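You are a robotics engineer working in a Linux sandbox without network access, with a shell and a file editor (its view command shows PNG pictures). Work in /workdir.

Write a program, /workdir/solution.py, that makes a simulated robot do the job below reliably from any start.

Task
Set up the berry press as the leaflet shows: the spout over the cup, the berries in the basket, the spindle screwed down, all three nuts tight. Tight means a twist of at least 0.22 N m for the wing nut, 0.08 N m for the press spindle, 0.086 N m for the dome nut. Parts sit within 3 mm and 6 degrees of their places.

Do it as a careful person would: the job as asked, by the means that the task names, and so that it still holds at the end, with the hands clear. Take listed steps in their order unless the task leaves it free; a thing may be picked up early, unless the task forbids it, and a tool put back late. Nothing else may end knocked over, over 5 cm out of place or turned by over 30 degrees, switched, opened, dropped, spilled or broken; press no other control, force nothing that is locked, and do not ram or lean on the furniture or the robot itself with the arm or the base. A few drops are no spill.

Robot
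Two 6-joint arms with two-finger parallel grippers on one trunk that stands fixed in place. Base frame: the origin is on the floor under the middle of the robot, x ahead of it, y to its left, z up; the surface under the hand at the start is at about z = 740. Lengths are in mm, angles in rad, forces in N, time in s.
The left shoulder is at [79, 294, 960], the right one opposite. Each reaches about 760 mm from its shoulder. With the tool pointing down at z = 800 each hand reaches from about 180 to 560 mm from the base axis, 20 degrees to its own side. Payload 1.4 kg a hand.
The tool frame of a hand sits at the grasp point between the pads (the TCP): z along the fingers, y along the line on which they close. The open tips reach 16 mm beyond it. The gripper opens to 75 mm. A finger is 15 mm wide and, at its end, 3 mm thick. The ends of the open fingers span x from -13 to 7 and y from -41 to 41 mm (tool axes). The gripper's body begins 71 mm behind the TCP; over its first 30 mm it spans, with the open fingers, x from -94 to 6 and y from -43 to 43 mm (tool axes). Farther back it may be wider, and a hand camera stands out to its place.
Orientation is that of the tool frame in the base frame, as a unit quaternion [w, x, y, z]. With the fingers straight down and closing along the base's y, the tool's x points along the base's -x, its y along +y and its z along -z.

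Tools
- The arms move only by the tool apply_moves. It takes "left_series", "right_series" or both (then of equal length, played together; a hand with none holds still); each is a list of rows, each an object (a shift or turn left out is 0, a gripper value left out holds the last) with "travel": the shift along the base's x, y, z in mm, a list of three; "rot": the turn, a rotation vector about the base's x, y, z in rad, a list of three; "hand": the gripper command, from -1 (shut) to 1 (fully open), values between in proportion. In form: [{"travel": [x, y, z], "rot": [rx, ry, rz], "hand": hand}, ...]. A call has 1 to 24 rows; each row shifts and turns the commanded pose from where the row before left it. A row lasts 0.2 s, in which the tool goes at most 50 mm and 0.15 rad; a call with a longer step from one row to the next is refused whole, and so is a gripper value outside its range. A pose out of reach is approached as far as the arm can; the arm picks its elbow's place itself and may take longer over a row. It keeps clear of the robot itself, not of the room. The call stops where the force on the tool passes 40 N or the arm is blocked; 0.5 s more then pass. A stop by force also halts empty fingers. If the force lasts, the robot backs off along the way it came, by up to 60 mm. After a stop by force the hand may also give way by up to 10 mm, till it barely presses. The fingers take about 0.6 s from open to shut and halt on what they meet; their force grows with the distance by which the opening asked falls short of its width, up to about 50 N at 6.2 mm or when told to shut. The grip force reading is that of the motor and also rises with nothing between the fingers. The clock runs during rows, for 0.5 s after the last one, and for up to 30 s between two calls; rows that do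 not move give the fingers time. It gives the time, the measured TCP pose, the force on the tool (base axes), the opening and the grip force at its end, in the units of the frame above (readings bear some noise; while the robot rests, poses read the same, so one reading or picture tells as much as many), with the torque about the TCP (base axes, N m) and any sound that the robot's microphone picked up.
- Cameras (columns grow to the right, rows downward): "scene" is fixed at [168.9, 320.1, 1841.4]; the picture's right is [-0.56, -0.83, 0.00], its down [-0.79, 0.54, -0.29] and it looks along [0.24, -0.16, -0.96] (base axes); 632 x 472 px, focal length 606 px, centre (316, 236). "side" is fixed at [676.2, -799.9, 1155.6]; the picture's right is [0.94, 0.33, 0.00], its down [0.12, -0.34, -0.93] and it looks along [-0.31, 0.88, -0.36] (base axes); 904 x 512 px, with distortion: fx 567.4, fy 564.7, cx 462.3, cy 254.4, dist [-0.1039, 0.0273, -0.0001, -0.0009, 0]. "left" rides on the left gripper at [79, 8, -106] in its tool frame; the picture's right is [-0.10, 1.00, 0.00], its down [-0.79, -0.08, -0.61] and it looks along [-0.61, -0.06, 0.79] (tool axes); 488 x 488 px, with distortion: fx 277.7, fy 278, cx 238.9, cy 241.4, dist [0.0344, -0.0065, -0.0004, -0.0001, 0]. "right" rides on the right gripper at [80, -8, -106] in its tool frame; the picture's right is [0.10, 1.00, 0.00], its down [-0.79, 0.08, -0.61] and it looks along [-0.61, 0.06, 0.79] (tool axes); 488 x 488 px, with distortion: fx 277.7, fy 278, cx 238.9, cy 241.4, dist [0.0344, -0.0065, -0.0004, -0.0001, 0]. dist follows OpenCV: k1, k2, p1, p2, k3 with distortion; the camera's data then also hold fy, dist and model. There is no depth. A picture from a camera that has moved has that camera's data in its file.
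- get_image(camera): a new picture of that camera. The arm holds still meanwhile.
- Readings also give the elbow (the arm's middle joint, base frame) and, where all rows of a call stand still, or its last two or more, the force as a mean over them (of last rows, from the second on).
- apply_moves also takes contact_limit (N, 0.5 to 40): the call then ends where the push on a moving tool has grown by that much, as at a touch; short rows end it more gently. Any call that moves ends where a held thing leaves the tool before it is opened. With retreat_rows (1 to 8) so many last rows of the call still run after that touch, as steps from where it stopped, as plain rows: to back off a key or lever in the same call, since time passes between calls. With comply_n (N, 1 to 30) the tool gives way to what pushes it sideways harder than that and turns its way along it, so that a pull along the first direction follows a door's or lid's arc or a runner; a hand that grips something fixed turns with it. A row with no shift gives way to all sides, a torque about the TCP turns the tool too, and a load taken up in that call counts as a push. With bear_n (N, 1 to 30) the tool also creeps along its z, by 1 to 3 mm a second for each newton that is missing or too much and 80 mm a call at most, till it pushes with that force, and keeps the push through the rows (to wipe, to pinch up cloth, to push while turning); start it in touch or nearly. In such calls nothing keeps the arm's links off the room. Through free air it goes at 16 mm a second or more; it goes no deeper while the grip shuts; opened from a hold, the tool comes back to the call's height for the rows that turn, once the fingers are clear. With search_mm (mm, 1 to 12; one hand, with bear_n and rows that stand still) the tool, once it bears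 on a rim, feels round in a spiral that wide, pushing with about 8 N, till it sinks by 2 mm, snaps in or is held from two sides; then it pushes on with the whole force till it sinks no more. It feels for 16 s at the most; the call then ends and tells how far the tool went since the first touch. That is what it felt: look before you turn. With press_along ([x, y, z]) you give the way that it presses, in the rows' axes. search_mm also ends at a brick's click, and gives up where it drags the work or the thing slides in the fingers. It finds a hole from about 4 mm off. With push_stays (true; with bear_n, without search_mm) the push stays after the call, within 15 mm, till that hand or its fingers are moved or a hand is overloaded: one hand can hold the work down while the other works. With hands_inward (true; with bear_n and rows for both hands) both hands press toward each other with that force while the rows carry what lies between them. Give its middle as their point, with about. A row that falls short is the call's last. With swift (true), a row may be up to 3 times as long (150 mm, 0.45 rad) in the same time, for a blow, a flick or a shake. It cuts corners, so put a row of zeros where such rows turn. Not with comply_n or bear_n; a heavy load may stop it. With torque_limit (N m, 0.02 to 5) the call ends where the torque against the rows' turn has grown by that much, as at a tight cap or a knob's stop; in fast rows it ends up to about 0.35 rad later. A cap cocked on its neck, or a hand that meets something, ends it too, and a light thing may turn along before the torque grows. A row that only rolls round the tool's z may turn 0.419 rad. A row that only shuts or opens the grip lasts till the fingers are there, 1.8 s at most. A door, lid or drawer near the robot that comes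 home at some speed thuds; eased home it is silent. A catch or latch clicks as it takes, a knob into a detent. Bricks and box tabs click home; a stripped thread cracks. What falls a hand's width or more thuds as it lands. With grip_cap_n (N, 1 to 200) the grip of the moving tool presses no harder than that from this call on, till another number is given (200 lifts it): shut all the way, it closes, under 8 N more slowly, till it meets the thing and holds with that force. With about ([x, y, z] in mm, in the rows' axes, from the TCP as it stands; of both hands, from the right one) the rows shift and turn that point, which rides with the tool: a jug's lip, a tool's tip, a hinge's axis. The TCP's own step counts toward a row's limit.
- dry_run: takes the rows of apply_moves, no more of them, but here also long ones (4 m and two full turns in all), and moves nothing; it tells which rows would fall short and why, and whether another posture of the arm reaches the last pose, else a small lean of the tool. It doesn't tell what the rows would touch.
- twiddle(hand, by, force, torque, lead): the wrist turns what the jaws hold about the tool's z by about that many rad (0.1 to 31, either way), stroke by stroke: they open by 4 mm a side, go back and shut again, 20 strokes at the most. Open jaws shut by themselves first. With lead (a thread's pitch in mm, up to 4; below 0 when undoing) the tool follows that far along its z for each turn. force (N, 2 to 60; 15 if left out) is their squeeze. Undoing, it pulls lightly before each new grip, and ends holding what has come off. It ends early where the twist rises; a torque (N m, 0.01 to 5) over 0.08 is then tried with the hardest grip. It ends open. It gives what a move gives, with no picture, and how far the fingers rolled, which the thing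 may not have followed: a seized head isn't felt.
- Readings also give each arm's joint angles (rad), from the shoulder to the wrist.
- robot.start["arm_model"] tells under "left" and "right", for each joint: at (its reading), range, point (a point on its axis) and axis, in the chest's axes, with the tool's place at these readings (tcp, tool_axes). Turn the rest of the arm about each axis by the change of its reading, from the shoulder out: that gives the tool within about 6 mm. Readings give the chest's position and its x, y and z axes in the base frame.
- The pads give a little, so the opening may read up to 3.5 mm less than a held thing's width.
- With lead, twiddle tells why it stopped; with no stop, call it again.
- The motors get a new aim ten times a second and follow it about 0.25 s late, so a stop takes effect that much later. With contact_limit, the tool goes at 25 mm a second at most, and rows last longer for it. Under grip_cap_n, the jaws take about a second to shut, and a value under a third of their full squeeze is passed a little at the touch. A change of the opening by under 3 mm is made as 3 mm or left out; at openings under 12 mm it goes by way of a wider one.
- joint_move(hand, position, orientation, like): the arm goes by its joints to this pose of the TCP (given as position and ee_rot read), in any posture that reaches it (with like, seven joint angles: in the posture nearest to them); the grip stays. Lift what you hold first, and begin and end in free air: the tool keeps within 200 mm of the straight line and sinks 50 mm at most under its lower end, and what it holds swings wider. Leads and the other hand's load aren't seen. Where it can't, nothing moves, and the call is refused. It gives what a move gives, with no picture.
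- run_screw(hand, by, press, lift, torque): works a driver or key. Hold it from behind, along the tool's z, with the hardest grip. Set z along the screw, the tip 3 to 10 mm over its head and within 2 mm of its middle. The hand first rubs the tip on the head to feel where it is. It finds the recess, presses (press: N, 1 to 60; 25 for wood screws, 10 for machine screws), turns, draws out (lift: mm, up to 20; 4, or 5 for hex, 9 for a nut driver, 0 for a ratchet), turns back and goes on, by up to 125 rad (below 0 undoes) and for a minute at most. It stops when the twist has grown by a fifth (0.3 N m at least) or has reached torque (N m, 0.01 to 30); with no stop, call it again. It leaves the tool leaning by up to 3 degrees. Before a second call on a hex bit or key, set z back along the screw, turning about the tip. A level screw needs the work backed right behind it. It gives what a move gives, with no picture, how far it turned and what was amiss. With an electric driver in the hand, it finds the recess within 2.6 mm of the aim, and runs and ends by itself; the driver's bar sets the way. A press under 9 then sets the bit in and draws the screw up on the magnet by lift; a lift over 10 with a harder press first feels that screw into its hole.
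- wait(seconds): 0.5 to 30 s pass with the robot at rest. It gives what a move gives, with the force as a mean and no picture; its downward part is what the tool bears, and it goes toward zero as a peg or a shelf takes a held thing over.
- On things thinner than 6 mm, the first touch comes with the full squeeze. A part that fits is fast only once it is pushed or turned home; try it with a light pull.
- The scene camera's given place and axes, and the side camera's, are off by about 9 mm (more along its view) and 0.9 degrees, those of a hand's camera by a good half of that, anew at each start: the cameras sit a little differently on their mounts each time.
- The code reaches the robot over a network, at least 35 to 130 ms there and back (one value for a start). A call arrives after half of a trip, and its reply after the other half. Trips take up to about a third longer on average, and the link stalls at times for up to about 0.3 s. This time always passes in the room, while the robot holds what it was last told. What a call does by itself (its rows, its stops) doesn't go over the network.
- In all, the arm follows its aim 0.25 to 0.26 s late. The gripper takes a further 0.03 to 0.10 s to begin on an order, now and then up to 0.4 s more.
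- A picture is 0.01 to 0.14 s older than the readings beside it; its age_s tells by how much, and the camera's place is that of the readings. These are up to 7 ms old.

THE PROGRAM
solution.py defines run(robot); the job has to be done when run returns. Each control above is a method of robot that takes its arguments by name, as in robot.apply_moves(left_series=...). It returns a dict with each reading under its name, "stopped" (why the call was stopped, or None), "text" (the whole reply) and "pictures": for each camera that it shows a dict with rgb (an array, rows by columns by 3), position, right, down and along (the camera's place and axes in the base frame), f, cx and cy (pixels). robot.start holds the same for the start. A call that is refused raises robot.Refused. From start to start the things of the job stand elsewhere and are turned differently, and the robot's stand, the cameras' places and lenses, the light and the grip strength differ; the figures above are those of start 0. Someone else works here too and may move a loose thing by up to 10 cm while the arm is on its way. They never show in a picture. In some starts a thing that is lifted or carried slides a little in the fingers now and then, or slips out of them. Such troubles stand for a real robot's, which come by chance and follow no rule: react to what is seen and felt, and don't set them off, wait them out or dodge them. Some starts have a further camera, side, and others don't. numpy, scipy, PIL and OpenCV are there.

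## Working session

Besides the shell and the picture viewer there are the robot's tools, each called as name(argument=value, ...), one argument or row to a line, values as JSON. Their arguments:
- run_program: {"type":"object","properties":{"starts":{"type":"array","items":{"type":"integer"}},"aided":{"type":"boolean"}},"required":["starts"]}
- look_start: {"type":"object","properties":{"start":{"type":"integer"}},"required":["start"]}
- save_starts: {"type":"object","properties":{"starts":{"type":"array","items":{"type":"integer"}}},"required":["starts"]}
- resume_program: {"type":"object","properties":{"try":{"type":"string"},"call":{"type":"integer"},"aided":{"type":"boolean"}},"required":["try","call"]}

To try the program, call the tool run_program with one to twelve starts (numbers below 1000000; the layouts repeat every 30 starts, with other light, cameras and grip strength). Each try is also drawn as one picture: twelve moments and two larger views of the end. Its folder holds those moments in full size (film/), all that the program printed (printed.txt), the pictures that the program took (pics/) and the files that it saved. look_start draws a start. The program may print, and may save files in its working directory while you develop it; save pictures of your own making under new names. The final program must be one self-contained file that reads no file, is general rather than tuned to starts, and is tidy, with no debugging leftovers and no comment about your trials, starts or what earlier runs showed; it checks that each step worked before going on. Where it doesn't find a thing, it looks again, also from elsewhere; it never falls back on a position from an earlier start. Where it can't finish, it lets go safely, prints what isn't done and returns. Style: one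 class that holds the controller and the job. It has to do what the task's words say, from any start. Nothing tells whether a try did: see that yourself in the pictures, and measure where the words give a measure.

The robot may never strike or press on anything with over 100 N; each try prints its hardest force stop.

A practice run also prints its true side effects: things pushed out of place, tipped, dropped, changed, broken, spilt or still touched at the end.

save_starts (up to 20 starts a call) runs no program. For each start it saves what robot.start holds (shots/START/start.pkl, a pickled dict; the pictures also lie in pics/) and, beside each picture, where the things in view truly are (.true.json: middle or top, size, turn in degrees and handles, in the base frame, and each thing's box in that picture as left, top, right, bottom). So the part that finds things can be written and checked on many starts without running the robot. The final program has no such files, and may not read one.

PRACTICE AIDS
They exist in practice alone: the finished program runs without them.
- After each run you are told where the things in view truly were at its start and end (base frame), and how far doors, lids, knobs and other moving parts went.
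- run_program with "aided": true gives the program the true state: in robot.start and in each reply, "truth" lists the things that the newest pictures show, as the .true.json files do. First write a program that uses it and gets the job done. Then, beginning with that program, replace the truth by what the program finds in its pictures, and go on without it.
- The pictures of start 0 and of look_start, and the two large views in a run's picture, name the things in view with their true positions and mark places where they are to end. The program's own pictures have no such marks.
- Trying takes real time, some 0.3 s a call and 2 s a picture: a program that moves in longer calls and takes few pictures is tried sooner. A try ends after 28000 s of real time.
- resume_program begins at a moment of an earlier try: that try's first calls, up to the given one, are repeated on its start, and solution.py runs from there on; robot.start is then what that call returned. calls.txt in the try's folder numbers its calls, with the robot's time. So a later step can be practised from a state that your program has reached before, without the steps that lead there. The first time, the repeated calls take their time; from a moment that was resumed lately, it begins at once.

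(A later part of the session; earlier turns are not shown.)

```bash
cd /workdir && cat src/p7*
```

```text
    # ------------------------------------------------------------ taking and putting down

    def take(self, arm, part, grip, grasp):
        """Takes a part; grasp is the tool's pose in its frame. Returns False if it lies too unlike what was planned for."""
        lift, planned = part.lift(grip) * UP, self.pose_of(part)

        def slack(T):
            return arm.slack(np.array([T @ grasp, shifted(T @ grasp, lift)])).min()

        self.make_way(arm)
        for _ in range(3):
            self.travel(arm, shifted(self.pose_of(part) @ grasp, lift), grip.open)
            T = self.pinpoint(arm, part)
            if T is None:
                part.trust = 0
                raise Trouble("the %s is not where it was" % part.name)
            if norm(offset(T, planned) * (1, 1, 0, 0, 0, 100)) > 20 or slack(T) < min(0.6 * slack(planned), 0.09):
                return False
            miss = offset(shifted(T @ grasp, lift), arm.tool())
            if norm(miss[:2]) < 12 and norm(miss[3:]) < 0.2:
                break
        ray = unit(T[:3, 3] - (arm.tool() @ arm.mount)[:3, 3])
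        lead = self.straight(arm, arm.tool(), shifted(T @ grasp, 0.6 * lift), 15)
        lead += [arm.solve(shifted(T @ grasp, h * UP)) for h in np.arange(0.6 * lift[2] - 8, 14, -8)]
        if grip.grounded and part.seat is None:
            self.peck(arm, T @ grasp, 8, lead)
            error = self.depth_error(ray, arm.tool()[2, 3] - (T @ grasp)[2, 3], 3)
            T = shifted(T, error)
            dbg("   touch", error)
            if norm(offset(arm.tool(), T @ grasp)[:2]) > 2:
                self.peck(arm, T @ grasp)
        else:
            self.land(arm, T @ grasp, lead, 2.5)
        self.pick_up(arm, part, grip, T, grasp)
        return True

    def pick_up(self, arm, part, grip, T, grasp):
        """Shuts the fingers on a part at the pose T, and lifts it."""
        dbg("   at grasp", show(offset(arm.tool(), T @ grasp)))
        self.fingers(arm, 0, grip.squeeze)
        dbg("   gap", arm.gap, show(offset(arm.tool(), T @ grasp)), self.force(arm))
        if not grip.fits(arm.gap):
            part.trust = 0
            raise Trouble("the fingers missed the " + part.name)
        held = inv(arm.tool()) @ T
        if part.seat is None:
            part.origin = T
        arm.load, arm.grip, part.spot, part.seat = part, grip, None, None
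        arm.load_pose = arm.load_guess = shifted(held, (0, -(held @ grasp)[1, 3], 0))
        self.rise(arm, 0.5 * part.lift(grip))

    def feel_load(self, arm, view):
        """Finds from a picture how the load sits between the fingers, in which it may have slid."""
        part, tool = arm.load, arm.tool()
        across = unit(tool[:3, 1] * (1, 1, 0))
        axes = np.transpose([np.cross(across, UP), across, UP])
        guess, turn = tool @ arm.load_guess, 0.02 if part.turns < 24 else 0.001
        others = self.screens(view, part, guess)
        if view.samples(part.solids, guess, others)[3].sum() < 40:
            return
        T, share = self.refit(view, part, guess, (2, 0.7, 0.6 if arm.grip.grounded else 1.2), 0.02, turn, axes)
        poses = [turned(guess, tool[:3, 3], angle * tool[:3, 1]) for angle in np.arange(-24, 25, 3) * DEG * (part.kind != "berries")]
        found = view.search(part.solids, poses, disc_of_shifts(12, 1.2) @ axes[:, [0, 2, 1]].T, others)
        start = max(found, key=lambda item: item[0] - 0.2 * norm(offset(item[1], guess)[3:]))[1]
        slid, slid_share = self.refit(view, part, start, (1.5, 0.7, 1.5), 0.04, turn, axes)
        if slid_share > max(1.2 * share, part.enough) + 0.07 + 0.6 * norm(offset(slid, guess)[3:]):
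            dbg("   SLID", show(offset(slid, guess)))
            arm.load_pose = arm.load_guess = inv(tool) @ slid
        elif share > part.enough:
            arm.load_pose = inv(tool) @ T

    def let_go(self, arm, spare, rise):
        """Opens the fingers and lifts the hand off. Returns the pose at which the part was left."""
        T = self.pose_of(arm.load)
        for _ in range(3):
            self.fingers(arm, min(arm.grip.width + spare, 75))
            if arm.gap > arm.grip.width + 4:
                arm.load = None
                self.rise(arm, rise)
                return T
            self.rise(arm, 6)
        raise Trouble("the fingers do not let go of the " + arm.load.name)

    def put_down(self, arm, T, tool):
        """Sets the load on the table at the pose T, with the tool at about this pose."""
        part = arm.load
        self.travel(arm, shifted(tool, 18 * UP))
        self.feel_load(arm, self.look(arm))
        goal = turned(T, T[:3, 3], yaw_of(self.pose_of(part) @ inv(T)) * UP) @ inv(arm.load_pose)
        self.slide(arm, shifted(goal, -5 * UP), 6)
        dbg("   put", show(offset(arm.tool(), goal)), self.force(arm))
        left = self.let_go(arm, arm.grip.spare, part.lift(arm.grip)) @ inv(part.rest)
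        part.spot = np.array([*left[:2, 3], yaw_of(left)])
        self.unsettle(part, 5, 0.1)

    def set_down(self, arm):
        """Puts the load on the best free spot that the hand can reach as it holds it, or else back where it lay."""
        part, grip = arm.load, copy(arm.grip)
        grip.grasps, grip.strains = (part.alike @ inv(arm.load_pose))[None], np.zeros(1)
        spots, spot_costs = self.free_spots(part)
        for height in (0, 4, 10, 20):
            poses = shifted(spots, height * UP)
            costs = self.hold_costs(arm, grip, poses, part.lift(grip))[:, 0]
            for i in np.argsort(costs.min(1) + spot_costs)[:150]:
                option = self.clear_hold(arm, part, poses[i], grip.grasps[0], costs[i], part.lift(grip), grip.open)
                if option:
                    return self.put_down(arm, spots[i], option[1])
        tools = part.origin @ grip.grasps[0]
        self.put_down(arm, part.origin, tools[arm.slack(tools).argmax()])

    def set_aside(self, part, keep_out):
        """Moves a part to a free spot outside these outlines."""
        leg = self.plan_carry(part, {arm: (np.zeros(len(part.grip.grasps)), {}) for arm in self.arms}, keep_out)
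        dbg("ASIDE", part.name, leg.arm.name, leg.place[:3, 3])
        if self.take(leg.arm, part, leg.grip, leg.grasp):
            self.put_down(leg.arm, leg.place, leg.tool)

    def stand_up(self, part):
        """Turns a fallen part back so far that it comes to stand when it is let go, and finds it anew."""
        poses = self.free_spots(part)[0] @ inv(part.rest) @ part.tipped(max(part.tilt - 87, 20))
        ends = {arm: self.clear_holds(arm, part, part.grip, poses, 45, part.grip.open) for arm in self.arms}
        leg = self.bring(part, lambda: ends)
        part.lie(0)
        self.put_down(leg.arm, leg.place, leg.tool)
        self.find_again([part])

    # ------------------------------------------------------------ fitting

    def seat_for(self, part):
        """Where in the frame a part is to end."""
        return pose(p=np.add(part.step.place, self.parts[part.step.on].seat[:3, 3] if part.step.on else 0))

    def end_holds(self, part):
        """For each arm, the costs and the holds with which it can let go of a part at its place."""
        step = part.step
        yaws = np.arange(0, PI, 15 * DEG) if part.kind == "wing" else [0]
        poses = [self.pose_of(self.frame) @ self.seat_for(part) @ pose(rot_z(yaw), step.release * UP) for yaw in yaws]
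        return {arm: self.clear_holds(arm, part, part.grip, poses, step.entry - step.release + 15, part.grip.width + 9,
                                      -CATCH * (part.kind in THREADS)) for arm in self.arms}

    def bring(self, part, ends):
        """Takes a part for the last leg of its way to one of ends(), by way of the table where need be. Returns that leg."""
        for _ in range(9):
            leg = _, arm, grip, grasp, T, tool, last = self.plan_carry(part, ends())
            dbg("PLAN", part.name, arm.name, "last" if last else T[:3, 3], "lean %.0f %.0f" % tuple(np.arctan2(-t[2, 0], -t[2, 2]) / DEG for t in (self.pose_of(part) @ grasp, tool)), arm.solve(tool), self.robot.t)
            arm.tried.append(self.pose_of(part) @ grasp)
            taken = self.take(arm, part, grip, grasp)
            arm.tried.pop()
            if taken:
                arm.tried.append(tool)
                if last:
                    return leg
                self.put_down(arm, T, tool)
        raise Trouble("the %s could not be brought to its place" % part.name)

    def vantage(self, arm, goal):
        """A pose of the tool near goal, and turned like it, from which the frame is seen past the load."""
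        best = self.outlook(arm, goal), goal
        for distance, height in product((35, 60, 85, 110), (0, 25)):
            if best[0] > GOOD_SIGHT or not arm.load and best[0] > FAIR_SIGHT:
                break
            for heading in np.arange(12) * PI / 6:
                T = shifted(goal, rot_z(heading) @ (distance, 0, height))
                if arm.slack(T) > 0.1 and self.room(arm, [arm.solve(T)], arm.gap)[0] > 8:
                    best = max(best, (self.outlook(arm, T) - distance / 4, T), key=lambda option: option[0])
        dbg("   vantage %.0f %.0f" % (self.outlook(arm, goal), best[0]), offset(best[1], goal)[:3])
        return best[1]

    def visit_press(self, arm, goal, gap=None):
        """Takes the tool to the pose goal by the frame, and makes sure on the way where the frame is."""
        goal = inv(self.pose_of(self.frame)) @ goal
        for again in (False, True):
            if again:
                self.find_again([self.frame])
            self.make_way(arm)
            self.travel(arm, self.vantage(arm, self.pose_of(self.frame) @ goal), gap)
            if self.sight(arm, self.look(arm), self.frame, hopeless=0.25) is not None:
                break
        goal = arm.bias @ self.pose_of(self.frame) @ goal
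        if norm(offset(goal, arm.tool())[:3]) > 25:
            self.travel(arm, goal)

    def look_at_press(self, arm, name=None):
        """Finds the frame in a new picture, and the named part on it. Returns the view and the frame's pose."""
        view = self.look(arm)
        self.sight(arm, view, self.frame)
        frame = arm.bias @ self.pose_of(self.frame)
        if name:
            part = self.parts[name]
            T, share = self.refit(view, part, frame @ part.seat, (1.2, 1.2, 0.5), 0.005, 0.01 if part.turns < 24 else 0.001)
            if share > 0.3:
                part.seat[:2, 3] = (inv(frame) @ T)[:2, 3]
        return view, frame

    def aim_at_seat(self, arm, yaw):
        """From a new picture, the tool's pose that has the load on its seat with this turn."""
        view, frame = self.look_at_press(arm, arm.load.step.on)
        self.feel_load(arm, view)
        return frame @ self.seat_for(arm.load) @ pose(rot_z(yaw)) @ inv(arm.load_pose)

    def line_up(self, arm, yaw):
        """Hovers with the load over what takes it. Returns the tool's pose for the seat."""
        height = arm.load.step.entry + 11
        tool = self.pose_of(self.frame) @ self.seat_for(arm.load) @ pose(rot_z(yaw)) @ inv(arm.load_pose)
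        self.visit_press(arm, shifted(tool, height * UP))
        for _ in range(3):
            tool = self.aim_at_seat(arm, yaw)
            miss = offset(shifted(tool, height * UP), arm.tool())
            dbg("   line up", show(miss))
            if norm(miss[:2]) < 4 and norm(miss[3:]) < 0.035 and abs(miss[2]) < 6:
                break
            self.follow(arm, [arm.solve(shifted(tool, (height + h) * UP)) for h in (7, 4, 1.5, 0)])
        return tool

    def peck(self, arm, rim, depth=5, lead=()):
        """Comes straight down from a little above the pose rim, and bears lightly on what is there."""
        now = arm.tool()
        if now[2, 3] < rim[2, 3] + 6:
            self.follow(arm, [arm.solve(shifted(now, h * UP)) for h in np.arange(rim[2, 3] - now[2, 3] + 9, 0, -6)[::-1]])
            self.resync(arm)
            lead = self.straight(arm, arm.tool(), shifted(rim, 12 * UP), 15)
        self.follow(arm, [*lead, *(arm.solve(shifted(rim, h * UP)) for h in (11, 7, 4, 1.5, -0.5, -0.6 * depth, -depth))])

    @staticmethod
    def depth_error(ray, height, doubt):
        """How far off a thing is that was felt this much higher than seen, given the doubt about its depth along ray."""
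        height, spread = np.clip(height, -7, 7), doubt ** 2 * ray[2] * ray
        return np.append(spread[:2] * height / (spread[2] + 0.7), height)

    def wiggle(self, arm, radius):
        """Presses the load down lightly while it circles and rocks a little."""
        T, centre, path = arm.tool(), self.pose_of(arm.load)[:3, 3], []
        for k in range(1, 18):
            u = min(k / 8, (17 - k) / 3, 1) * rot_z(k * 2 * PI / 6.5)[:, 0]
            path.append(arm.solve(shifted(turned(T, centre, 1.5 * DEG * u), radius * u)))
        self.follow(arm, path, force=-3 * UP)

    def sink(self, arm, z):
        """Lowers the load till the tool is at this height or goes no farther."""
        for _ in range(4):
            before = arm.tool()[2, 3]
            if before < z + 0.5:
                break
            self.slide(arm, shifted(arm.tool(), (z - before - 3) * UP), 6)
            if arm.tool()[2, 3] > z + 0.5:
                self.wiggle(arm, 1.5)
            dbg("   sink", arm.tool()[2, 3] - z, self.force(arm))
            if arm.tool()[2, 3] > before - 1:
                break

    def work_in(self, arm, yaw):
        """Feels the load into what takes it, and turns it onto its thread if it has one."""
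        part, step = arm.load, arm.load.step
        tool = self.line_up(arm, yaw)
        ray = unit(self.pose_of(part)[:3, 3] - (arm.tool() @ arm.mount)[:3, 3])
        ahead = unit(ray * (1, 1, 0))
        way = step.entry - step.release
        margin = min(way / 2, 2 * step.play)
        for a, b in SEARCH:
            self.peck(arm, shifted(tool, step.entry * UP + a * ahead + b * np.cross(UP, ahead)))
            dbg("   pecked", show(offset(arm.tool(), tool))[:3])
            if part.kind == "berries":
                tips = apply(inv(arm.load_pose), 15 * UP)[2]
                self.slide(arm, shifted(tool, max(step.release, step.entry + 4 - tips) * UP), 6)
            elif way:
                self.wiggle(arm, 3)
                if arm.tool()[2, 3] < tool[2, 3] + step.entry - margin:
                    self.sink(arm, tool[2, 3] + step.release)
            dbg("   work in", a, b, show(offset(arm.tool(), tool)), "entry", step.entry, self.force(arm))
            tool = self.aim_at_seat(arm, yaw)
            miss = offset(arm.tool(), tool)
            dbg("   seen", show(miss))
            sunk = way and miss[2] < step.release + max(margin, way / 4)
            if part.kind in THREADS:
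                if norm(miss[:2]) < (8 if sunk else 3) and self.catch_thread(arm):
                    return
            elif sunk and norm(miss[:2]) < np.clip(way - 3, step.play + 1.2, 8):
                return
            if miss[2] > step.entry - 3:
                tool = shifted(tool, self.depth_error(ray, miss[2] - step.entry, 2 if part.size < 30 else 1))
        raise Trouble("the %s does not go in" % part.name)

    def centre(self, arm):
        """Shifts the seated load within its play toward its place in the frame, lest the plays of the parts add up."""
        part, frame = arm.load, arm.bias @ self.pose_of(self.frame)
        seen = (self.pose_of(part)[:2, 3] + (frame @ self.seat_for(part))[:2, 3]) / 2
        way = apply(frame, part.step.place)[:2] - seen
        dbg("   centre", way)
        if norm(way) > 0.7:
            self.slide(arm, shifted(arm.tool(), (*2.3 * unit(way), 0)), 1)

    def inspect(self, part, arm=None):
        """Looks at a part on the frame, first from where this arm is. Returns how far it lies from its seat.

        That is a shift, a lean and a turn. A part that isn't seen from any side counts as lost.
        """
        spread, turn = (0.5, 0.5, 3) if part.kind in THREADS else (1.5, 1.5, 2), 0.03 if part.turns < 24 else 0.001
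        marks, eyes = apply(self.pose_of(part), part.cloud[::9]), []
        for k in range(5):
            if k or not arm:
                arm = self.go_look(marks, np.ones(len(marks)), eyes)[0]
            if self.outlook(arm, arm.tool()) < FAIR_SIGHT:
                continue
            view, frame = self.look_at_press(arm)
            T = frame @ part.seat
            if part.kind == "berries":
                seen = view.shows_colour(part, grid_of(shifted(T, 38 * UP), 14, 14, 2), self.screens(view, part, T))
            else:
                T, share = self.refit(view, part, T, spread, 0.015, turn)
                if share < 0.7 and part.kind not in THREADS:
                    askew, askew_share = view.fit_askew(part.solids, T, turn, self.screens(view, part, T))
                    dbg("   askew %.2f %.2f" % (share, askew_share), show(offset(askew, T)))
                    if askew_share > share + 0.25:
                        T, share = askew, askew_share
                seen = share > part.enough
            if part.kind == "pan":
                seen &= any(score > SPOUT for score, _ in view.spout_turns(part, T, 0.02, self.screens(view, part, T)))
            if seen:
                seat = inv(frame) @ T
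                part.seat, part.trust = pose(rot_z(yaw_of(seat)), seat[:3, 3]), SURE
                dbg("   SEAT", part.name, show(np.r_[offset(seat, self.seat_for(part))[:3], lean_of(seat), 0, yaw_of(seat)]))
                return np.append(offset(seat, self.seat_for(part))[:3], (lean_of(seat), yaw_of(seat)))
        self.lose(part)
        raise Trouble("the %s is not seen in its place" % part.name)

    def sits_right(self, part, arm=None):
        """Whether a part without a thread is seen to be home in its seat."""
        *aside, height, lean, turn = self.inspect(part, arm)
        centred = norm(aside) < np.clip(part.step.entry / 2, part.step.play + 1.2, 8)
        return centred and height < 2.5 and lean < 4 * DEG and (part.turns > 1 or abs(turn) < 3.2 * DEG)
```

```bash
cd /workdir && cat src/pb_job.py; cat src/p5*
```

```text
    # ------------------------------------------------------------ the steps

    def arrange(self, part):
        """Moves the frame if a part's step needs it. The yoke covers the posts, so its step is the last chance."""
        last = part.name == "yoke"
        for each in self.standing() if last else [part]:
            if each.grips and each.seat is None and self.take_cost(each) > AWKWARD:
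                self.move_frame(partial(self.crowding, each))
        if last or min(costs.min() for costs, _ in self.end_holds(part).values()) > 3.4:
            self.move_frame(self.overreach)

    def insert(self, part):
        """Brings a part to its place in the frame, and leaves it there; one with a thread has then taken on it."""
        if "yoke" in self.parts:
            self.arrange(part)
        leg = self.bring(part, partial(self.end_holds, part))
        arm, yaw = leg.arm, yaw_of(inv(self.pose_of(self.frame)) @ leg.tool @ inv(leg.grasp))
        self.work_in(arm, self.room_to_catch(arm, yaw) if part.kind in THREADS else yaw)
        if part.kind in STACK:
            self.centre(arm)
        self.leave(arm, part.step.release if part.kind in THREADS else 0)
        return arm

    def leave(self, arm, height):
        """Lets go of the load, which is to stay this high over its seat."""
        part = arm.load
        yaw = yaw_of(inv(self.pose_of(self.frame)) @ self.pose_of(part))
        part.seat, part.caught = self.seat_for(part) @ pose(rot_z(yaw), height * UP), part.kind in THREADS
        self.let_go(arm, 14 if part.caught else 9, 40)

    def recover(self, part):
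        """Looks for what is lost; for the part of this step first on its seat, if it was last near that."""
        if part.trust < FOUND and part.spot is not None and self.frame.trust >= FOUND:
            seat = self.seat_for(part) @ pose(p=part.step.release * UP * (part.kind in THREADS))
            if norm(part.spot[:2] - (self.pose_of(self.frame) @ seat)[:2, 3]) < 25:
                part.spot, part.seat = None, seat
        if part.seat is not None and (part.caught or part.trust < FOUND):
            try:
                self.inspect(part)
            except Trouble as trouble:
                print("Trouble:", trouble)
        loose = [each for each in self.parts.values() if each.seat is None and each.name != "leaflet"]
        lost = {each.kind for each in loose if each.trust < FOUND}
        if lost:
            self.find_again([each for each in loose if each.kind in lost])

    def mount(self, part):
        """Does the leaflet's step for one part, and checks it."""
        if part.tilt and part.trust >= FOUND:
            self.stand_up(part)
        for thing in (self.frame, part):
            if thing.trust < FOUND or thing.tilt:
                raise Trouble("the %s is not found standing" % thing.name)
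        if part.kind in THREADS:
            if not part.caught:
                self.insert(part)
            self.screw_down(part)
        elif part.seat is None or not self.sits_right(part):
            if not self.sits_right(part, self.insert(part)):
                raise Trouble("the %s does not sit right" % part.name)
        part.seat[2, 3] = self.seat_for(part)[2, 3]
        if part.name == "yoke":
            self.frame.solids = self.frame.solids + yoke_solids(SHOULDER)
            del self.parts["yoke"]

    def free_hand(self, arm):
        """After trouble, gets a hand clear of the work, and puts down what it still holds."""
        arm.command = arm.forward(arm.q)
        self.resync(arm)
        part = arm.load
        if part:
            self.fingers(arm, 0, arm.grip.squeeze)
            if arm.gap < 0.35 * arm.grip.width:
                self.lose(part)
        if not arm.load:
            self.fingers(arm, min(arm.gap + 16, 75))
            return self.rise(arm, 30)
        miss = (inv(self.pose_of(self.frame) @ self.seat_for(part)) @ self.pose_of(part))[:3, 3]
        if norm(miss[:2]) < 15 and miss[2] < part.step.entry + 5:
            if self.stays_put(arm):
                return self.leave(arm, miss[2])
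            self.rise(arm, part.step.entry + 10 - miss[2])
        self.set_down(arm)

    def persist(self, step, *parts):
        """Tries a step again after trouble, with the hands freed and whatever is lost sought anew."""
        for arm in self.arms:
            arm.tried = []
        for attempt in range(TRIES):
            try:
                if attempt:
                    for arm in self.arms:
                        self.free_hand(arm)
                    for part in parts:
                        self.recover(part)
                return step(*parts)
            except (Trouble, self.robot.Refused) as trouble:
                print("Trouble:", trouble)
        raise Trouble("%d tries failed" % TRIES)

    def withdraw(self):
        """Leaves both hands empty and clear of the work."""
        for arm in self.arms:
            self.free_hand(arm)
        for arm in self.arms:
            self.park(arm)

    def work(self):
        to_do = list(STEPS)
        try:
            self.persist(self.survey)
            while to_do:
                self.persist(self.mount, self.parts[to_do[0]])
                dbg("DONE", to_do[0], self)
                del to_do[0]
            print("The press is set up.")
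        except Trouble as trouble:
            print("Not done: %s (%s)." % (", ".join(to_do), trouble))
        try:
            self.persist(self.withdraw)
        except Trouble:
            print("The hands could not be withdrawn.")


def run(robot):
    BerryPress(robot).work()


# ---------------------------------------------------------------- the job

RELAY_COST = 9
CATCH = 0.5
FOUND, SURE = 1.5, 3.5
SPOUT = 0.17
TRIES = 8
POOR_SIGHT, FAIR_SIGHT, GOOD_SIGHT = 60, 78, 115
AWKWARD = 8
SHORT, STUCK = "out of reach", "the arm was blocked;"
SEARCH = [(0, 0), (0, 0), (2.5, 0), (-2.5, 0), (0, 2), (0, -2), (0, 0), (5, 0), (-5, 0), *product((2.5, -2.5), (2.2, -2.2))]

# A part's way in one hand: the tool's pose on it at the start, then the poses of part and tool at the end.
Leg = namedtuple("Leg", "cost arm grip grasp place tool last")
# A straight pull on the post at this x of the frame, and the spots through which the frame goes.
Pull = namedtuple("Pull", "arm post heading length spots")


class Trouble(Exception):
    """A step did not go as it should."""


class BerryPress:
    def __init__(self, robot):
        self.robot = robot
        self.left, self.right = self.arms = Arm("left", slice(0, 10)), Arm("right", slice(10, 20))
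        names = ["frame", "holder", "leaflet", *STEPS]
        self.parts = {name: Part(name, slice(20 + 3 * i, 23 + 3 * i)) for i, name in enumerate(names)}
        self.frame = self.parts["frame"]
        self.covariance = np.diag(np.concatenate([ERROR_SPREAD, ERROR_SPREAD, np.ones(3 * len(names))]) ** 2)
        self.table = flat(*find_table(View(robot.start["pictures"]["scene"])))
        self.area = self.reply = None
        self.read(robot.start)
        for arm in self.arms:
            arm.command = arm.forward(arm.q)

    # ------------------------------------------------------------ controls

    def read(self, reply):
        self.reply = reply
        for arm in self.arms:
            w, *v = unit(np.array(reply[arm.name + "_ee_rot"], float))
            R = rot_exp(2 * np.arctan2(norm(v), w) * unit(np.array(v)))
            arm.q = arm.inverse(pose(R, reply[arm.name + "_position"]))
            arm.gap = reply[arm.name + "_finger_gap"]
        return reply

    def force(self, arm):
        return np.array(self.reply[arm.name + "_contact_force"], float)

    def twist(self, arm):
        return self.reply[arm.name + "_moment"][2]

    def send(self, arm, commands, gaps=None, **options):
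        """Commands a series of readings, a row for each. Returns why it stopped, if it did."""
        rows, last = [], arm.command
        for i, q in enumerate(commands):
            T = arm.forward(np.clip(q, JOINT_LOW, JOINT_HIGH))
            step = offset(T, last)
            n = int(max(norm(step[:3]) / 49, norm(step[3:]) / (0.44 if options.get("swift") else 0.148))) + 1
            row = {"travel": (step[:3] / n).tolist(), "rot": (step[3:] / n).tolist()}
            if gaps is not None and gaps[i] is not None:
                row["hand"] = float(np.clip(gaps[i] / 37.5 - 1, -1, 1))
            rows += [row] * n
            last = T
        for i in range(0, len(rows), 24):
            arm.calls += 1
            reply = self.read(self.robot.apply_moves(**{arm.name + "_series": rows[i:i + 24]}, **options))
            if reply["stopped"] or SHORT in reply["text"]:
                arm.command = arm.forward(arm.q)
                if not reply["stopped"]:
                    dbg("   SHORT", [line for line in reply["text"].split("\n") if SHORT in line])
                    self.resync(arm)
                return reply["stopped"] or SHORT
        arm.command = last
        return None

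    def resync(self, arm):
        """The robot's commanded pose creeps from call to call; this sets it to what it is meant to be."""
        v = rot_log(arm.command[:3, :3])
        turn = [float(np.cos(norm(v) / 2)), *(np.sin(norm(v) / 2) * unit(v)).tolist()]
        try:
            self.read(self.robot.joint_move(hand=arm.name, position=arm.command[:3, 3].tolist(), orientation=turn,
                                            like=np.insert(arm.inverse(arm.command), 2, 0).tolist()))
            arm.calls = 0
        except self.robot.Refused:
            pass

    def commands(self, arm, path, force=0):
        """The commands that lead the joints through these readings against friction and the load's weight."""
        commands, ways, path = [], np.zeros(6), np.array([arm.q, *path])
        for i, q in enumerate(path[1:]):
            ahead = path[i + 1:] - path[i]
            far = np.abs(ahead) > 0.003
            ways = np.where(far.any(0), np.sign(ahead[far.argmax(0), range(6)]), ways)
            commands.append(q + ways * arm.friction(q) + arm.push(q, force))
        return commands

    def follow(self, arm, path, gap=None, force=0, **options):
        """Leads the joints through a series of readings. Friction may hold them up once; any other stop is trouble."""
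        for again in (False, True):
            stopped = self.send(arm, self.commands(arm, path, force), [gap] * len(path), **options)
            if not stopped:
                return
            if again or STUCK not in stopped:
                raise Trouble("the %s arm was stopped: %s" % (arm.name, stopped))
            self.resync(arm)
            path = path[norm(np.array(path) - arm.q, axis=1).argmin():]

    @staticmethod
    def straight(arm, start, end, pace):
        """Readings along a straight line, about pace mm apart and closer toward the end."""
        step = offset(end, start)
        n = int(max(norm(step[:3]) / pace, norm(step[3:]) / 0.12)) + 1
        shares = [*np.arange(1, n) / n, 1 - 0.45 / n, 1 - 0.15 / n, 1] if norm(step[:3]) > 5 * n else np.arange(1, n + 1) / n
        return [arm.solve(nudged(start, step * share)) for share in shares]

    def slide(self, arm, T, pace=15.0, **options):
        self.follow(arm, self.straight(arm, arm.tool(), T, pace), **options)

    def rise(self, arm, height):
        """Lifts the tool by this much: straight up where the arm has the reach."""
        T = arm.tool()
        self.slide(arm, arm.tool(self.raised(arm, T, T[2, 3] + height, min(arm.slack(T) - 0.05, 0.1))))

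    def land(self, arm, T, lead=(), tolerance=2.0):
        """Follows the readings in lead, then comes down on the pose T; again if it ends too high or aside."""
        target = T
        for _ in range(3):
            self.follow(arm, [*lead, *(arm.solve(shifted(target, h * UP)) for h in (8, 4, 1.5, 0))])
            miss = offset(T, arm.tool())[:3]
            dbg("   land", miss)
            if np.abs(miss).max() < tolerance:
                break
            target, lead = shifted(target, 0.6 * miss), [arm.solve(shifted(T, 9 * UP))]
        return miss

    def fingers(self, arm, gap, squeeze=200):
        if self.send(arm, [arm.q, arm.q], [None, gap], grip_cap_n=squeeze):
            self.send(arm, [arm.q], [gap], grip_cap_n=squeeze)

    # ------------------------------------------------------------ where things are

    def pose_of(self, part):
        for arm in self.arms:
            if arm.load is part:
                return arm.tool() @ arm.load_pose
        if part.seat is not None:
            return self.pose_of(self.frame) @ part.seat
        return None if part.spot is None else flat(*part.spot) @ part.rest

    def standing(self, but=()):
        """The parts with known places that are in no hand."""
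        return [part for part in self.parts.values()
                if (part.spot is not None or part.seat is not None) and part not in but]

    def unsettle(self, part, spread, turn):
        """Forgets what is known of a part's spot, but for this much."""
        self.covariance[part.slot] = self.covariance[:, part.slot] = 0
        self.covariance[part.slot, part.slot] = np.diag([spread, spread, turn]) ** 2

    def look(self, arm):
        arm.picture = self.robot.get_image(camera=arm.name)["pictures"][arm.name]
        return arm.view(arm.tool())

    def outlook(self, arm, tool):
        """How much of the frame's edges the hand's camera has in view with the tool at this pose."""
        others = [(part.solids, self.pose_of(part)) for part in self.standing([self.frame])]
        if arm.load:
            others.append((arm.load.solids, tool @ arm.load_pose))
        return arm.view(tool).samples(self.frame.solids, self.pose_of(self.frame), others)[3].sum()

    def screens(self, view, part, T):
        """The other parts that may hide this one."""
        eye = view.T[:3, 3]
        found = []
        for other in self.standing([part]) + [arm.load for arm in self.arms if arm.load not in (None, part)]:
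            place = self.pose_of(other)
            ray, to = T[:3, 3] - eye, place[:3, 3] - eye
            if norm(to - ray * np.clip(to @ ray / (ray @ ray), 0, 1)) < part.size + other.size:
                found.append((other.solids, place))
        return found

    @staticmethod
    def fit_mount(views, nominal, mount):
        """Refines a camera's pose on its hand from (view, fingers) pairs. Returns the share of edges found, and the pose."""
        prior = np.diag(1 / np.array([4, 4, 4, 0.005, 0.005, 0.005]) ** 2)
        for spread in (4, 3, 2, 1.5, 1, 1):
            rows = []
            for view, solids in views:
                view.T = mount
                points, pixels, normals, weights = view.samples(solids, pose())
                distance, clear = view.nearest_edges(pixels, normals, spread)
                G = np.stack([((pixels - view.project(points + 0.01 * e)) * normals).sum(1) * 100 for e in np.eye(3)], 1)
                rows.append(np.column_stack([G, np.cross(points - mount[:3, 3], G), distance, weights * clear, weights]))
            rows = np.vstack(rows)
            J, distance, x = rows[:, :6], rows[:, 6], np.zeros(6)
            for _ in range(4):
                trust = rows[:, 7] / (1 + (2 * (distance - J @ x) / spread) ** 2) ** 1.5 * 1.3 / spread ** 2
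                x = np.linalg.solve(J.T * trust @ J + prior, J.T * trust @ distance - prior @ offset(mount, nominal))
            mount = nudged(mount, x)
        return (rows[:, 7] * (np.abs(distance - J @ x) < 0.7)).sum() / rows[:, 8].sum(), mount

    def find_mount(self, arm):
        """Finds where the camera sits on the hand from pictures of the fingers at two openings."""
        views, starts = [], []
        for gap in (30, 75):
            self.fingers(arm, gap)
            view, solids = self.look(arm), finger_solids(gap)
            view.T, view.blockers = arm.mount, []
            views.append((view, solids))
            for depth in (-12, -6, 0, 6, 12):
                starts.append(view.search(solids, [pose()], disc_of_shifts(16, 0.5, [depth]) @ arm.mount[:3, :3].T)[0][1])
        arm.mount = max((self.fit_mount(views, arm.mount, inv(T) @ arm.mount) for T in starts), key=lambda fit: fit[0])[1]

    def expect(self, arm, part):
        """How a part's seeming pose depends on what is unknown, and the covariance of that pose."""
        p = self.pose_of(part)[:3, 3]
        J = arm.jacobian(arm.q, p)
        H = np.zeros((6, len(self.covariance)))
        H[:, arm.slot] = -np.hstack([J, J[:, 1:5] * arm.levers(arm.q)])
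        H[:, part.slot] = np.transpose([np.eye(6)[0], np.eye(6)[1], [part.spot[1] - p[1], p[0] - part.spot[0], 0, 0, 0, 1]])
        noise = np.repeat((0.3, 0.003), 3) + straightness(arm.q) * np.repeat((30, 0.1), 3)
        return H, H @ self.covariance @ H.T + J * PLAY ** 2 @ J.T + np.diag(noise) ** 2

    def sight(self, arm, view, part, start=None, hopeless=0.0):
        """Fits a part on the table to a hand's picture, and learns from it about the part and the arm.

        Returns where the part is for this hand, or None where it isn't seen as expected. A frame
        that fits badly, but for more than the hopeless share, puts the arm's calibration in doubt.
        """
        mean = self.pose_of(part)
        H, S = self.expect(arm, part)
        others = self.screens(view, part, mean)
        if part is self.frame and view.samples(part.solids, mean, others)[3].sum() < POOR_SIGHT:
            dbg("   poor sight")
            return None
        if start is None:
            radius = np.clip(2.5 * np.sqrt(max(S[0, 0], S[1, 1])), 4, 45)
            turn = 0 if part.yaws > 4 else min(2.5 * np.sqrt(S[5, 5]), PI)
            step = min(3 / part.size, 0.2) * (1 + turn)
            poses = [flat(*part.spot + (0, 0, k * step)) @ part.rest for k in np.arange(-(turn // step), turn // step + 1)]
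            heights = np.array([-1.5, 0, 1.5]) * np.sqrt(S[2, 2]) if S[2, 2] > 9 else [0]
            found = view.search(part.solids, poses, disc_of_shifts(radius, max(1.0, radius / 22), heights), others)
            start = found[0][1] if found else mean
        spreads = (6, 4, 3, 2, 1.5, 1, 1) if S[3, 3] + S[4, 4] > 0.02 ** 2 and part.size > 60 else (3, 2, 1.5, 1.2, 1, 1)
        T, left, share = view.fit(part.solids, start, mean, S, others, spreads)
        if part is self.frame and hopeless < share < 0.6:
            doubt = np.zeros(len(self.covariance))
            doubt[arm.slot], doubt[part.slot] = ERROR_SPREAD ** 2, (12 ** 2, 12 ** 2, 0.06 ** 2)
            rival = view.hunt(part.solids, T, mean, S + H * doubt @ H.T, others)
            dbg("   hunt %.2f %.2f" % (share, rival[2]))
            if rival[2] > max(share + 0.06 + 0.006 * norm(offset(rival[0], T)[:3]), 0.52):
                dbg("   RECAL", show(offset(rival[0], T)))
                (T, left, share), S = rival, S + H * doubt @ H.T
                self.covariance += np.diag(doubt)
        x = offset(T, mean)
        self.note(view, part, T, others, share, x, x @ inv(S) @ x)
        if share < part.enough * (1 if part is self.frame else 0.8) or x @ inv(S) @ x > 30:
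            return None
        gain = self.covariance @ H.T @ inv(S)
        self.covariance -= gain @ (S - left) @ gain.T
        change, before = gain @ x, arm.tool()
        for each in self.arms:
            each.errors += change[each.slot]
        for each in self.parts.values():
            if each.spot is not None:
                each.spot += change[each.slot]
        shift = arm.tool() @ inv(before)
        view.T = shift @ view.T
        view.blockers[-1] = view.blockers[-1][0], arm.tool()
        if part is self.frame:
            arm.bias = shift @ T @ inv(self.pose_of(part))
        return shift @ T

    def pinpoint(self, arm, part):
        """Finds a part near its known place in a new picture. Returns where it is for this hand, or None."""
        if part.seat is not None:
            return self.look_at_press(arm)[1] @ part.seat
        view, known = self.look(arm), self.pose_of(part)
        others = self.screens(view, part, known)
        odds, T = view.match_near(part, known, others)
        matches = [(odds + 2, T)] + view.match(part, np.append(part.spot[:2], TABLE), 45, others)
        dbg("   pinpoint", [(round(float(odds), 1), part.spot_at(T) - part.spot) for odds, T in matches])
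        matches = [(odds + 2 * (abs(part.spot_at(T) - part.spot)[2] < 0.3), T) for odds, T in matches if odds > -1.2]
        if not matches:
            return None
        T = max(matches, key=lambda match: match[0])[1] @ inv(part.rest)
        part.spot = part.spot_at(T @ part.rest)
        self.unsettle(part, 10, 0.15)
        return self.sight(arm, view, part, flat(*part.spot, T[2, 3]) @ part.rest)

    def refit(self, view, part, mean, spread, lean, turn, axes=np.eye(3)):
        """Fits a part that is near the pose mean. Returns its pose, and the share of its edges found."""
        others = self.screens(view, part, mean)
        covariance = np.diag([0, 0, 0, lean, lean, turn]) ** 2.0
        covariance[:3, :3] = axes * np.square(spread) @ axes.T
        shifts = disc_of_shifts(2.5, 0.25) * spread @ axes.T
        step = 2 / part.size
        poses = [mean @ pose(rot_z(k * step)) for k in np.arange(-(2 * turn // step), 2 * turn // step + 1)]
        found = view.search(part.solids, poses, shifts, others)
        if not found:
            return mean, 0.0
        T, _, share = view.fit(part.solids, found[0][1], mean, covariance, others)
        if part.kind == "pan":
            score, start = max(view.spout_turns(part, T, 0.35, others), key=lambda item: item[0], default=(0, T))
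            dbg("   spout %.2f %.1f" % (score, offset(start, T)[5] / DEG))
            if score > SPOUT:
                T, _, share = view.fit(part.solids, start, mean @ inv(T) @ start, covariance, others)
        self.note(view, part, T, others, share, offset(T, mean), 0)
        return T, share

    def note(self, *_):
        pass
```

```bash
cd /workdir && cat dev/build.py; cat dev/t_f.py; cat dev/hooks.py; cat tmp/ed.py; cat tmp/t115.py; cat tmp/t116.py; cat tmp/t118.py; ls -d tries/* 2>/dev/null | tail -30; ls
```

```text
import glob,sys,re
src=''.join(open(f).read() for f in sorted(glob.glob('/workdir/src/p*.py')))
open('/workdir/dev/core.py','w').write(src)
def clean(src):
    src=src.replace('\n    def note(self, *_):\n        pass\n','')
    src=''.join(l for l in src.splitlines(True) if not re.match(r'\s*(dbg\(|self\.note\()',l))
    compile(src,'solution.py','exec'); assert 'dbg' not in src and 'note(' not in src
    return src
if len(sys.argv)>1 and sys.argv[1]=='final':
    open(sys.argv[2] if len(sys.argv)>2 else '/workdir/solution.py','w').write(clean(src))
elif len(sys.argv)>1:
    open('/workdir/solution.py','w').write(src+'\n'+open('/workdir/dev/hooks.py').read()+'\n'+open(sys.argv[1]).read())

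def run(robot):
    robot = Counting(robot); j = BerryPress(robot)
    _survey = j.survey
    def survey():
        _survey(); save_state(j, 'survey')
        print('SPOTS', {p.name: (None if p.spot is None else p.spot.round(1).tolist(), round(p.trust, 1)) for p in j.parts.values()})
    j.survey = survey
    try:
        j.work()
    except Exception:
        print('CRASH', traceback.format_exc())
    print('END t', robot.t, 'cpu', time.process_time(), 'calls', robot.n)

import sys, pickle, time, os, traceback
ORDER = list(STEPS)
np.set_printoptions(precision=2, suppress=True, linewidth=200)
sys.stdout = open('out.txt', 'w', buffering=1)
NAMES = {'berry press frame': 'frame', 'enamel juice cup': 'cup', 'spouted juice pan': 'pan', 'grooved drain disc': 'disc',
         'perforated press basket': 'basket', 'muslin berry parcel': 'berries', 'pressing plate': 'plate', 'press yoke': 'yoke',
         'cross handle': 'handle', 'wing nut': 'wing', 'press spindle': 'spindle', 'dome nut': 'dome', 'spindle holder': 'holder', 'leaflet': 'leaflet'}
def truth_spots(things):
    out = {}
    for t in things:
        k = NAMES.get(t['name'], t['name']); c = np.array(t['centre']); R = rot_z(t['yaw'] * DEG)
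        if k == 'wing': k = 'wing 2' if 'wing 1' in out else 'wing 1'
        p = c + R @ [0, {'frame': 34, 'pan': 16}.get(k, 0), 0]
        out[k] = np.array([p[0], p[1], (t['yaw'] - 90 * (k == 'spindle')) * DEG])
    return out
class Counting:
    def __init__(s, robot): s.r = robot; s.n = 0; s.start = robot.start; s.Refused = robot.Refused; s.log = []; s.truth = robot.start.get('truth'); s.t = 0
    def __getattr__(s, k):
        f = getattr(s.r, k)
        def g(**kw):
            r = f(**kw); s.n += 1
            if 'truth' in r and r['truth']: s.truth = r['truth']
            s.t = r.get('time_s', s.t)
            with open('calls.pkl', 'ab') as fh: pickle.dump((s.n, k, kw, {a: b for a, b in r.items() if a != 'pictures'}), fh)
            if r.get('stopped'): print('   !! call', s.n, k, 'stopped:', r['stopped'])
            snd = [l for l in r.get('text', '').split('\n') if 'sound' in l or 'heard' in l]
            if snd: print('   !! call', s.n, snd)
            return r
        return g
def overlay(view, items, name, sc=2):
    im = cv2.resize(view.rgb[:, :, ::-1], None, fx=sc, fy=sc, interpolation=cv2.INTER_CUBIC)
    for px, col in zip(items, [(0, 255, 0), (255, 255, 0), (255, 0, 255), (0, 255, 255)] * 5):
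        for u, v in px:
            cv2.circle(im, (int(((u + .5) * sc - .5) * 16), int(((v + .5) * sc - .5) * 16)), 9, col, -1, cv2.LINE_AA, 4)
    os.makedirs('ov', exist_ok=True); cv2.imwrite('ov/%s.jpg' % name, im, [1, 88])
def show(x): return np.r_[x[:3], np.array(x[3:]) / DEG].round(2)
def _true_rel(j, part, T):
    if not j.robot.truth or part.spot is not None: return ''
    th = [t for t in j.robot.truth if NAMES.get(t['name']) == part.kind]; F = truth_spots(j.robot.truth).get('frame')
    if not th or F is None or getattr(j, '_seen', None) is None: return ''
    mid = {'pan': (0, -16, 10)}.get(part.kind, (0, 0, part.points[:, 2].max() / 2))
    mine = apply(inv(j._seen) @ T, mid); t = min(th, key=lambda t: norm(apply(inv(flat(*F)), t['centre']) - mine))
    return 'ERR %s tilt %s' % (j._seen[:3, :3] @ (mine - apply(inv(flat(F[0], F[1], F[2] + wrap(yaw_of(j._seen) - F[2]).clip(-0.009, 0.009))), t['centre'])), t['tilt'])
_lap = BerryPress.look_at_press
def _lap2(j, arm, name=None):
    j._seen = None; v, j._seen = _lap(j, arm, name); return v, j._seen
BerryPress.look_at_press = _lap2
def _note(j, view, part, T, others, share, x, chi):
    if not hasattr(view, 'tag'): view.tag = '%04d' % j.robot.n; view.items = []
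    view.items.append(view.samples(part.solids, T, others)[1]); overlay(view, view.items, view.tag)
    print('   see', view.tag, part.name, 'share %.2f chi %.1f' % (share, chi), show(x), _true_rel(j, part, T))
    os.makedirs('fits', exist_ok=True)
    with open('fits/%s.pkl' % view.tag, 'ab') as f:
        pickle.dump(dict(part=part.name, T=T, cam=view.T, share=share, tools=[(a.name, a.tool(), a.gap, a.load and a.load.name) for a in j.arms],
                         others={p.name: j.pose_of(p) for p in j.parts.values()}, seated=[p.name for p in j.parts.values() if p.seat is not None]), f)
BerryPress.note = _note
def save_state(j, name, **extra):
    d = {k: v for k, v in vars(j).items() if not callable(v) and k not in ('robot', 'reply', 'parts', 'arms', 'left', 'right', 'frame')}
    parts = {k: {a: v for a, v in vars(p).items() if a not in ('solids', 'grip', 'grips', 'cloud', 'grasps', 'size', 'points', 'step', 'enough', 'alike', 'top', 'radius', 'tint', 'weight', 'centre')} for k, p in j.parts.items()}
    class P(pickle.Pickler):
        def persistent_id(s, o): return o.name if isinstance(o, (Arm, Part)) else [(p.name, p.grips.index(o) if o in p.grips else 0) for p in j.parts.values() if o in p.grips or p.name == 'dome'][0] if isinstance(o, Grip) else None
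    os.makedirs('ck', exist_ok=True)
    with open('ck/%s.pkl' % name, 'wb') as f: P(f).dump((d, [dict(vars(a)) for a in j.arms], parts, extra, j.robot.n))
    print('CHECKPOINT', name, 'call', j.robot.n, 't', j.robot.t)
def load_state(j, run, name):
    import glob
    class U(pickle.Unpickler):
        def persistent_load(s, k): return j.parts[k[0]].grips[k[1]] if isinstance(k, tuple) else j.left if k == 'left' else j.right if k == 'right' else j.parts[k]
    d, arms, parts, extra, n = U(open(sorted(glob.glob('/workdir/runs/%s*/ck/%s.pkl' % (run, name)))[0], 'rb')).load()
    vars(j).update(d); j.robot.n = n
    for a, v in zip(j.arms, arms): vars(a).update(v)
    if 'yoke' not in parts or ('yoke_solids' in globals() and parts['yoke']['seat'] is not None and name not in ('x',) and ('_done' in name and ORDER.index(name[:-5]) >= ORDER.index('yoke') or any(parts[k]['seat'] is not None for k in ('wing 1',)))):
        j.frame.solids = SOLIDS['frame'] + yoke_solids(SHOULDER); j.parts.pop('yoke', None); parts.pop('yoke', None)
    for k, v in parts.items(): vars(j.parts[k]).update({a: b for a, b in v.items() if a != 'grip'}); j.parts[k].lie(v.get('tilt', 90 * (v.get('posture') == 'fallen basket')))
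    return extra
def true_of(j, *names, cam='scene'):
    j.robot.get_image(camera=cam)
    for t in j.robot.truth:
        if NAMES.get(t['name']) in names: print('   TRUE', {k: v for k, v in t.items() if k not in ('box', 'size')})
def dbg(*a):
    if a and a[0] == 'DONE': save_state(a[2], a[1] + '_done'); print('cpu %.0f' % time.process_time())
    else: print(*a)
import re,glob,os
os.chdir('/workdir')
def path(p): return p if '/' in p else glob.glob('/workdir/src/%s*.py'%p)[0]
def sub(p,a,b,n=1):
    p=path(p); s=open(p).read(); assert s.count(a)>=1,(p,a); open(p,'w').write(s.replace(a,b) if n==0 else s.replace(a,b,n))
def between(p,a,b,new):
    p=path(p); s=open(p).read(); assert a in s,(p,a); i=s.index(a); assert not b or b in s[i:],(p,b); k=s.index(b,i) if b else len(s); open(p,'w').write(s[:i]+new+s[k:])
import numpy as np
# start: frame(x,y,yaw) cup pan(x,y,yaw) disc basket berries plate yoke(x,y,yaw) handle w1 w2 spindle
D={191:((353,156,-41),(315,111),(365,169,-43),(376,180),(376,179),(374,178),(377,179),(376,181,-42),(376,181),(435,129),(315,235),(376,181)),
192:((375,325,-63),(323,297),(392,332,-60),(405,341),(404,341),(403,340),(403,341),(404,341,117),(404,341),(441,269),(368,412),(404,341)),
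193:((469,200,92),(527,204),(451,200,94),(434,199),(433,199),(431,200),(433,199),(436,200,93),(435,200),(439,119),(432,279),(436,200)),
194:((389,311,-38),(354,264),(401,325,-39),(412,337),(412,337),(409,335),(412,337),(410,337,-38),(410,336),(347,388),(473,289),(410,337)),
195:((380,165,-148),(348,214),(390,149,-146),(399,136),(398,135),(395,134),(398,135),(399,136,33),(399,136),(466,179),(331,94),(399,136)),
196:((386,142,126),(435,175),(372,131,125),(358,122),(357,122),(357,124),(358,122),(358,123,126),(358,122),(311,187),(405,57),(358,123)),
197:((455,93,65),(508,67),(439,101,66),(425,107),(426,107),(423,107),(426,107),(424,108,65),(425,108),(390,35),(458,180),(424,108)),
198:((363,114,9),(374,56),(362,132,10),(360,148),(360,147),(358,149),(360,148),(359,148,-172),(359,148),(437,160),(279,136),(359,148)),
199:((367,86,13),(379,28),(362,104,12),(358,120),(358,119),(355,121),(358,119),(360,120,13),(360,120),(282,101),(438,137),(360,120)),
200:((367,202,-54),(321,165),(382,212,-57),(396,220),(396,219),(396,221),(396,220),(395,221,-54),(395,221),(442,157),(348,286),(395,221)),
201:((400,140,8),(409,82),(399,158,10),(np.nan,np.nan),(396,173),(394,174),(396,173),(396,173,-172),(396,174),(316,163),(475,184),(396,173)),
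202:((394,-166,-157),(372,-111),(401,-182,-161),(406,-197),(406,-197),(405,-194),(406,-197),(408,-197,-157),(408,-198),(481,-166),(334,-229),(408,-197))}
R=lambda a:np.array([[np.cos(np.radians(a)),-np.sin(np.radians(a))],[np.sin(np.radians(a)),np.cos(np.radians(a))]])
n=np.linalg.norm
for s,(f,cup,pan,disc,bas,ber,pl,yo,ha,w1,w2,sp) in D.items():
    ax=np.array(f[:2])+R(f[2])@(0,34); pa=np.array(pan[:2])+R(pan[2])@(0,16)
    print(s,'vs frame: cup %.1f pan %.1f (%+d deg) disc %.1f basket %.1f plate %.1f berries %.1f yoke %.1f handle %.1f'%(n(cup-ax-R(f[2])@(0,-92.8)),n(pa-ax),pan[2]-f[2],n(disc-ax),n(bas-ax),n(pl-ax),n(ber-ax),n(yo[:2]-ax),n(ha-ax)),
      '| vs parent: disc %.1f basket %.1f plate %.1f berries %.1f'%(n(disc-pa),n(bas-pa),n(np.subtract(pl,bas)),n(np.subtract(ber,bas))))
import glob,pickle,re,numpy as np,os
exec(open('/workdir/tmp/cl.py').read())
for d in sorted(glob.glob('runs/0[45]*')):
    if not os.path.exists(d+'/out.txt') or not os.path.exists(d+'/calls.pkl'): continue
    txt=open(d+'/out.txt').read()
    m=re.search(r'CHECKPOINT berries_done call (\d+)',txt); m0=re.search(r'CHECKPOINT basket_done call (\d+)',txt)
    if not m or not m0: continue
    C=calls(d.split('/')[-1]); n=int(m.group(1)); n0=int(m0.group(1))
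    def tr(n,last=False):
        out={}
        for c in C:
            if (last or c[0]<=n) and c[3].get('truth'):
                for t in c[3]['truth']: out[t['name']]=t
        return out
    a=tr(n); z=tr(0,True); b=tr(n0)
    if 'muslin berry parcel' not in a: continue
    B,K='muslin berry parcel','perforated press basket'
    pl=[l for l in txt.split('\n') if l.startswith('PLAN berries')][-1]
    arm=pl.split()[2]; base=np.array([60,300 if arm=='left' else -300])
    u=np.array(a[K]['centre'][:2])-base; u/=np.linalg.norm(u); v=np.array([-u[1],u[0]])
    o=np.subtract(a[B]['centre'],a[K]['centre'])[:2]; o2=np.subtract(z[B]['centre'],z[K]['centre'])[:2]
    seg=txt[m0.end():m.start()]
    seen=re.findall(r'seen \[(.*?)\]',seg)
    print(d[5:],arm[0],pl.split('lean')[1][:7],'off',o,'ahead %.1f aside %.1f'%(o@u,o@v),'end %.1f'%np.linalg.norm(o2),'yaw',a[B]['yaw'],'tilt',a[B]['tilt'],a[B]['size'],'basket moved',np.subtract(a[K]['centre'],b[K]['centre'])[:2],'seen',seen[-1].split()[:3] if seen else '')
import glob,pickle,re,numpy as np,os
exec(open('/workdir/tmp/cl.py').read())
B,K='muslin berry parcel','perforated press basket'
rows=[]
for d in sorted(glob.glob('runs/04[89]*')+glob.glob('runs/05[025]*')):
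    if not os.path.exists(d+'/out.txt') or not os.path.exists(d+'/calls.pkl'): continue
    txt=open(d+'/out.txt').read()
    m=re.search(r'CHECKPOINT berries_done call (\d+)',txt); m0=re.search(r'CHECKPOINT basket_done call (\d+)',txt)
    if not m or not m0: continue
    C={c[0]:c for c in calls(d.split('/')[-1])}; n=int(m.group(1))
    seg=txt[m0.end():m.start()]; i=seg.rfind('   seen')
    pl=[l for l in txt.split('\n') if l.startswith('PLAN berries')][-1]; arm=pl.split()[2]
    fr=[int(l.split()[1]) for l in seg[:i].split('\n') if re.match(r'   see \d+ frame',l)]
    k=fr[-1]; T=lambda k:{t['name']:t for t in C[k][3].get('truth') or []}
    a,z=T(k),T(n)
    if B not in a or B not in z or K not in z or K not in a: continue
    r0,r1=C[k-1][3],C[k+1][3]
    w,x,y,zq=r0[arm+'_ee_rot']; ty=np.array([2*(x*y-w*zq),1-2*(x*x+zq*zq)]); ty/=np.linalg.norm(ty); u=np.array([ty[1],-ty[0]])
    M=np.array([u,ty]); head=np.degrees(np.arctan2(u[1],u[0]))
    sh=M@np.subtract(z[B]['centre'],a[B]['centre'])[:2]; held=M@np.subtract(a[B]['centre'],a[K]['centre'])[:2]
    hm=M@np.subtract(r1[arm+'_position'],r0[arm+'_position'])[:2]
    rel=(a[B]['yaw']-head+180)%360-180
    rows.append((round(rel),d[5:],pl.split('lean')[1][:4],'gap %.1f'%r0[arm+'_finger_gap'],'held',held.round(1),'shift',sh.round(1),'hand',hm.round(1),'dyaw',(z[B]['yaw']-a[B]['yaw']+180)%360-180,'drop',a[B]['centre'][2]-z[B]['centre'][2],'tilt',a[B]['tilt']))
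for r in sorted(rows,key=lambda r:r[0]): print(*r)
dev
pics
runs
shots
solution.py
src
start0
tmp
```

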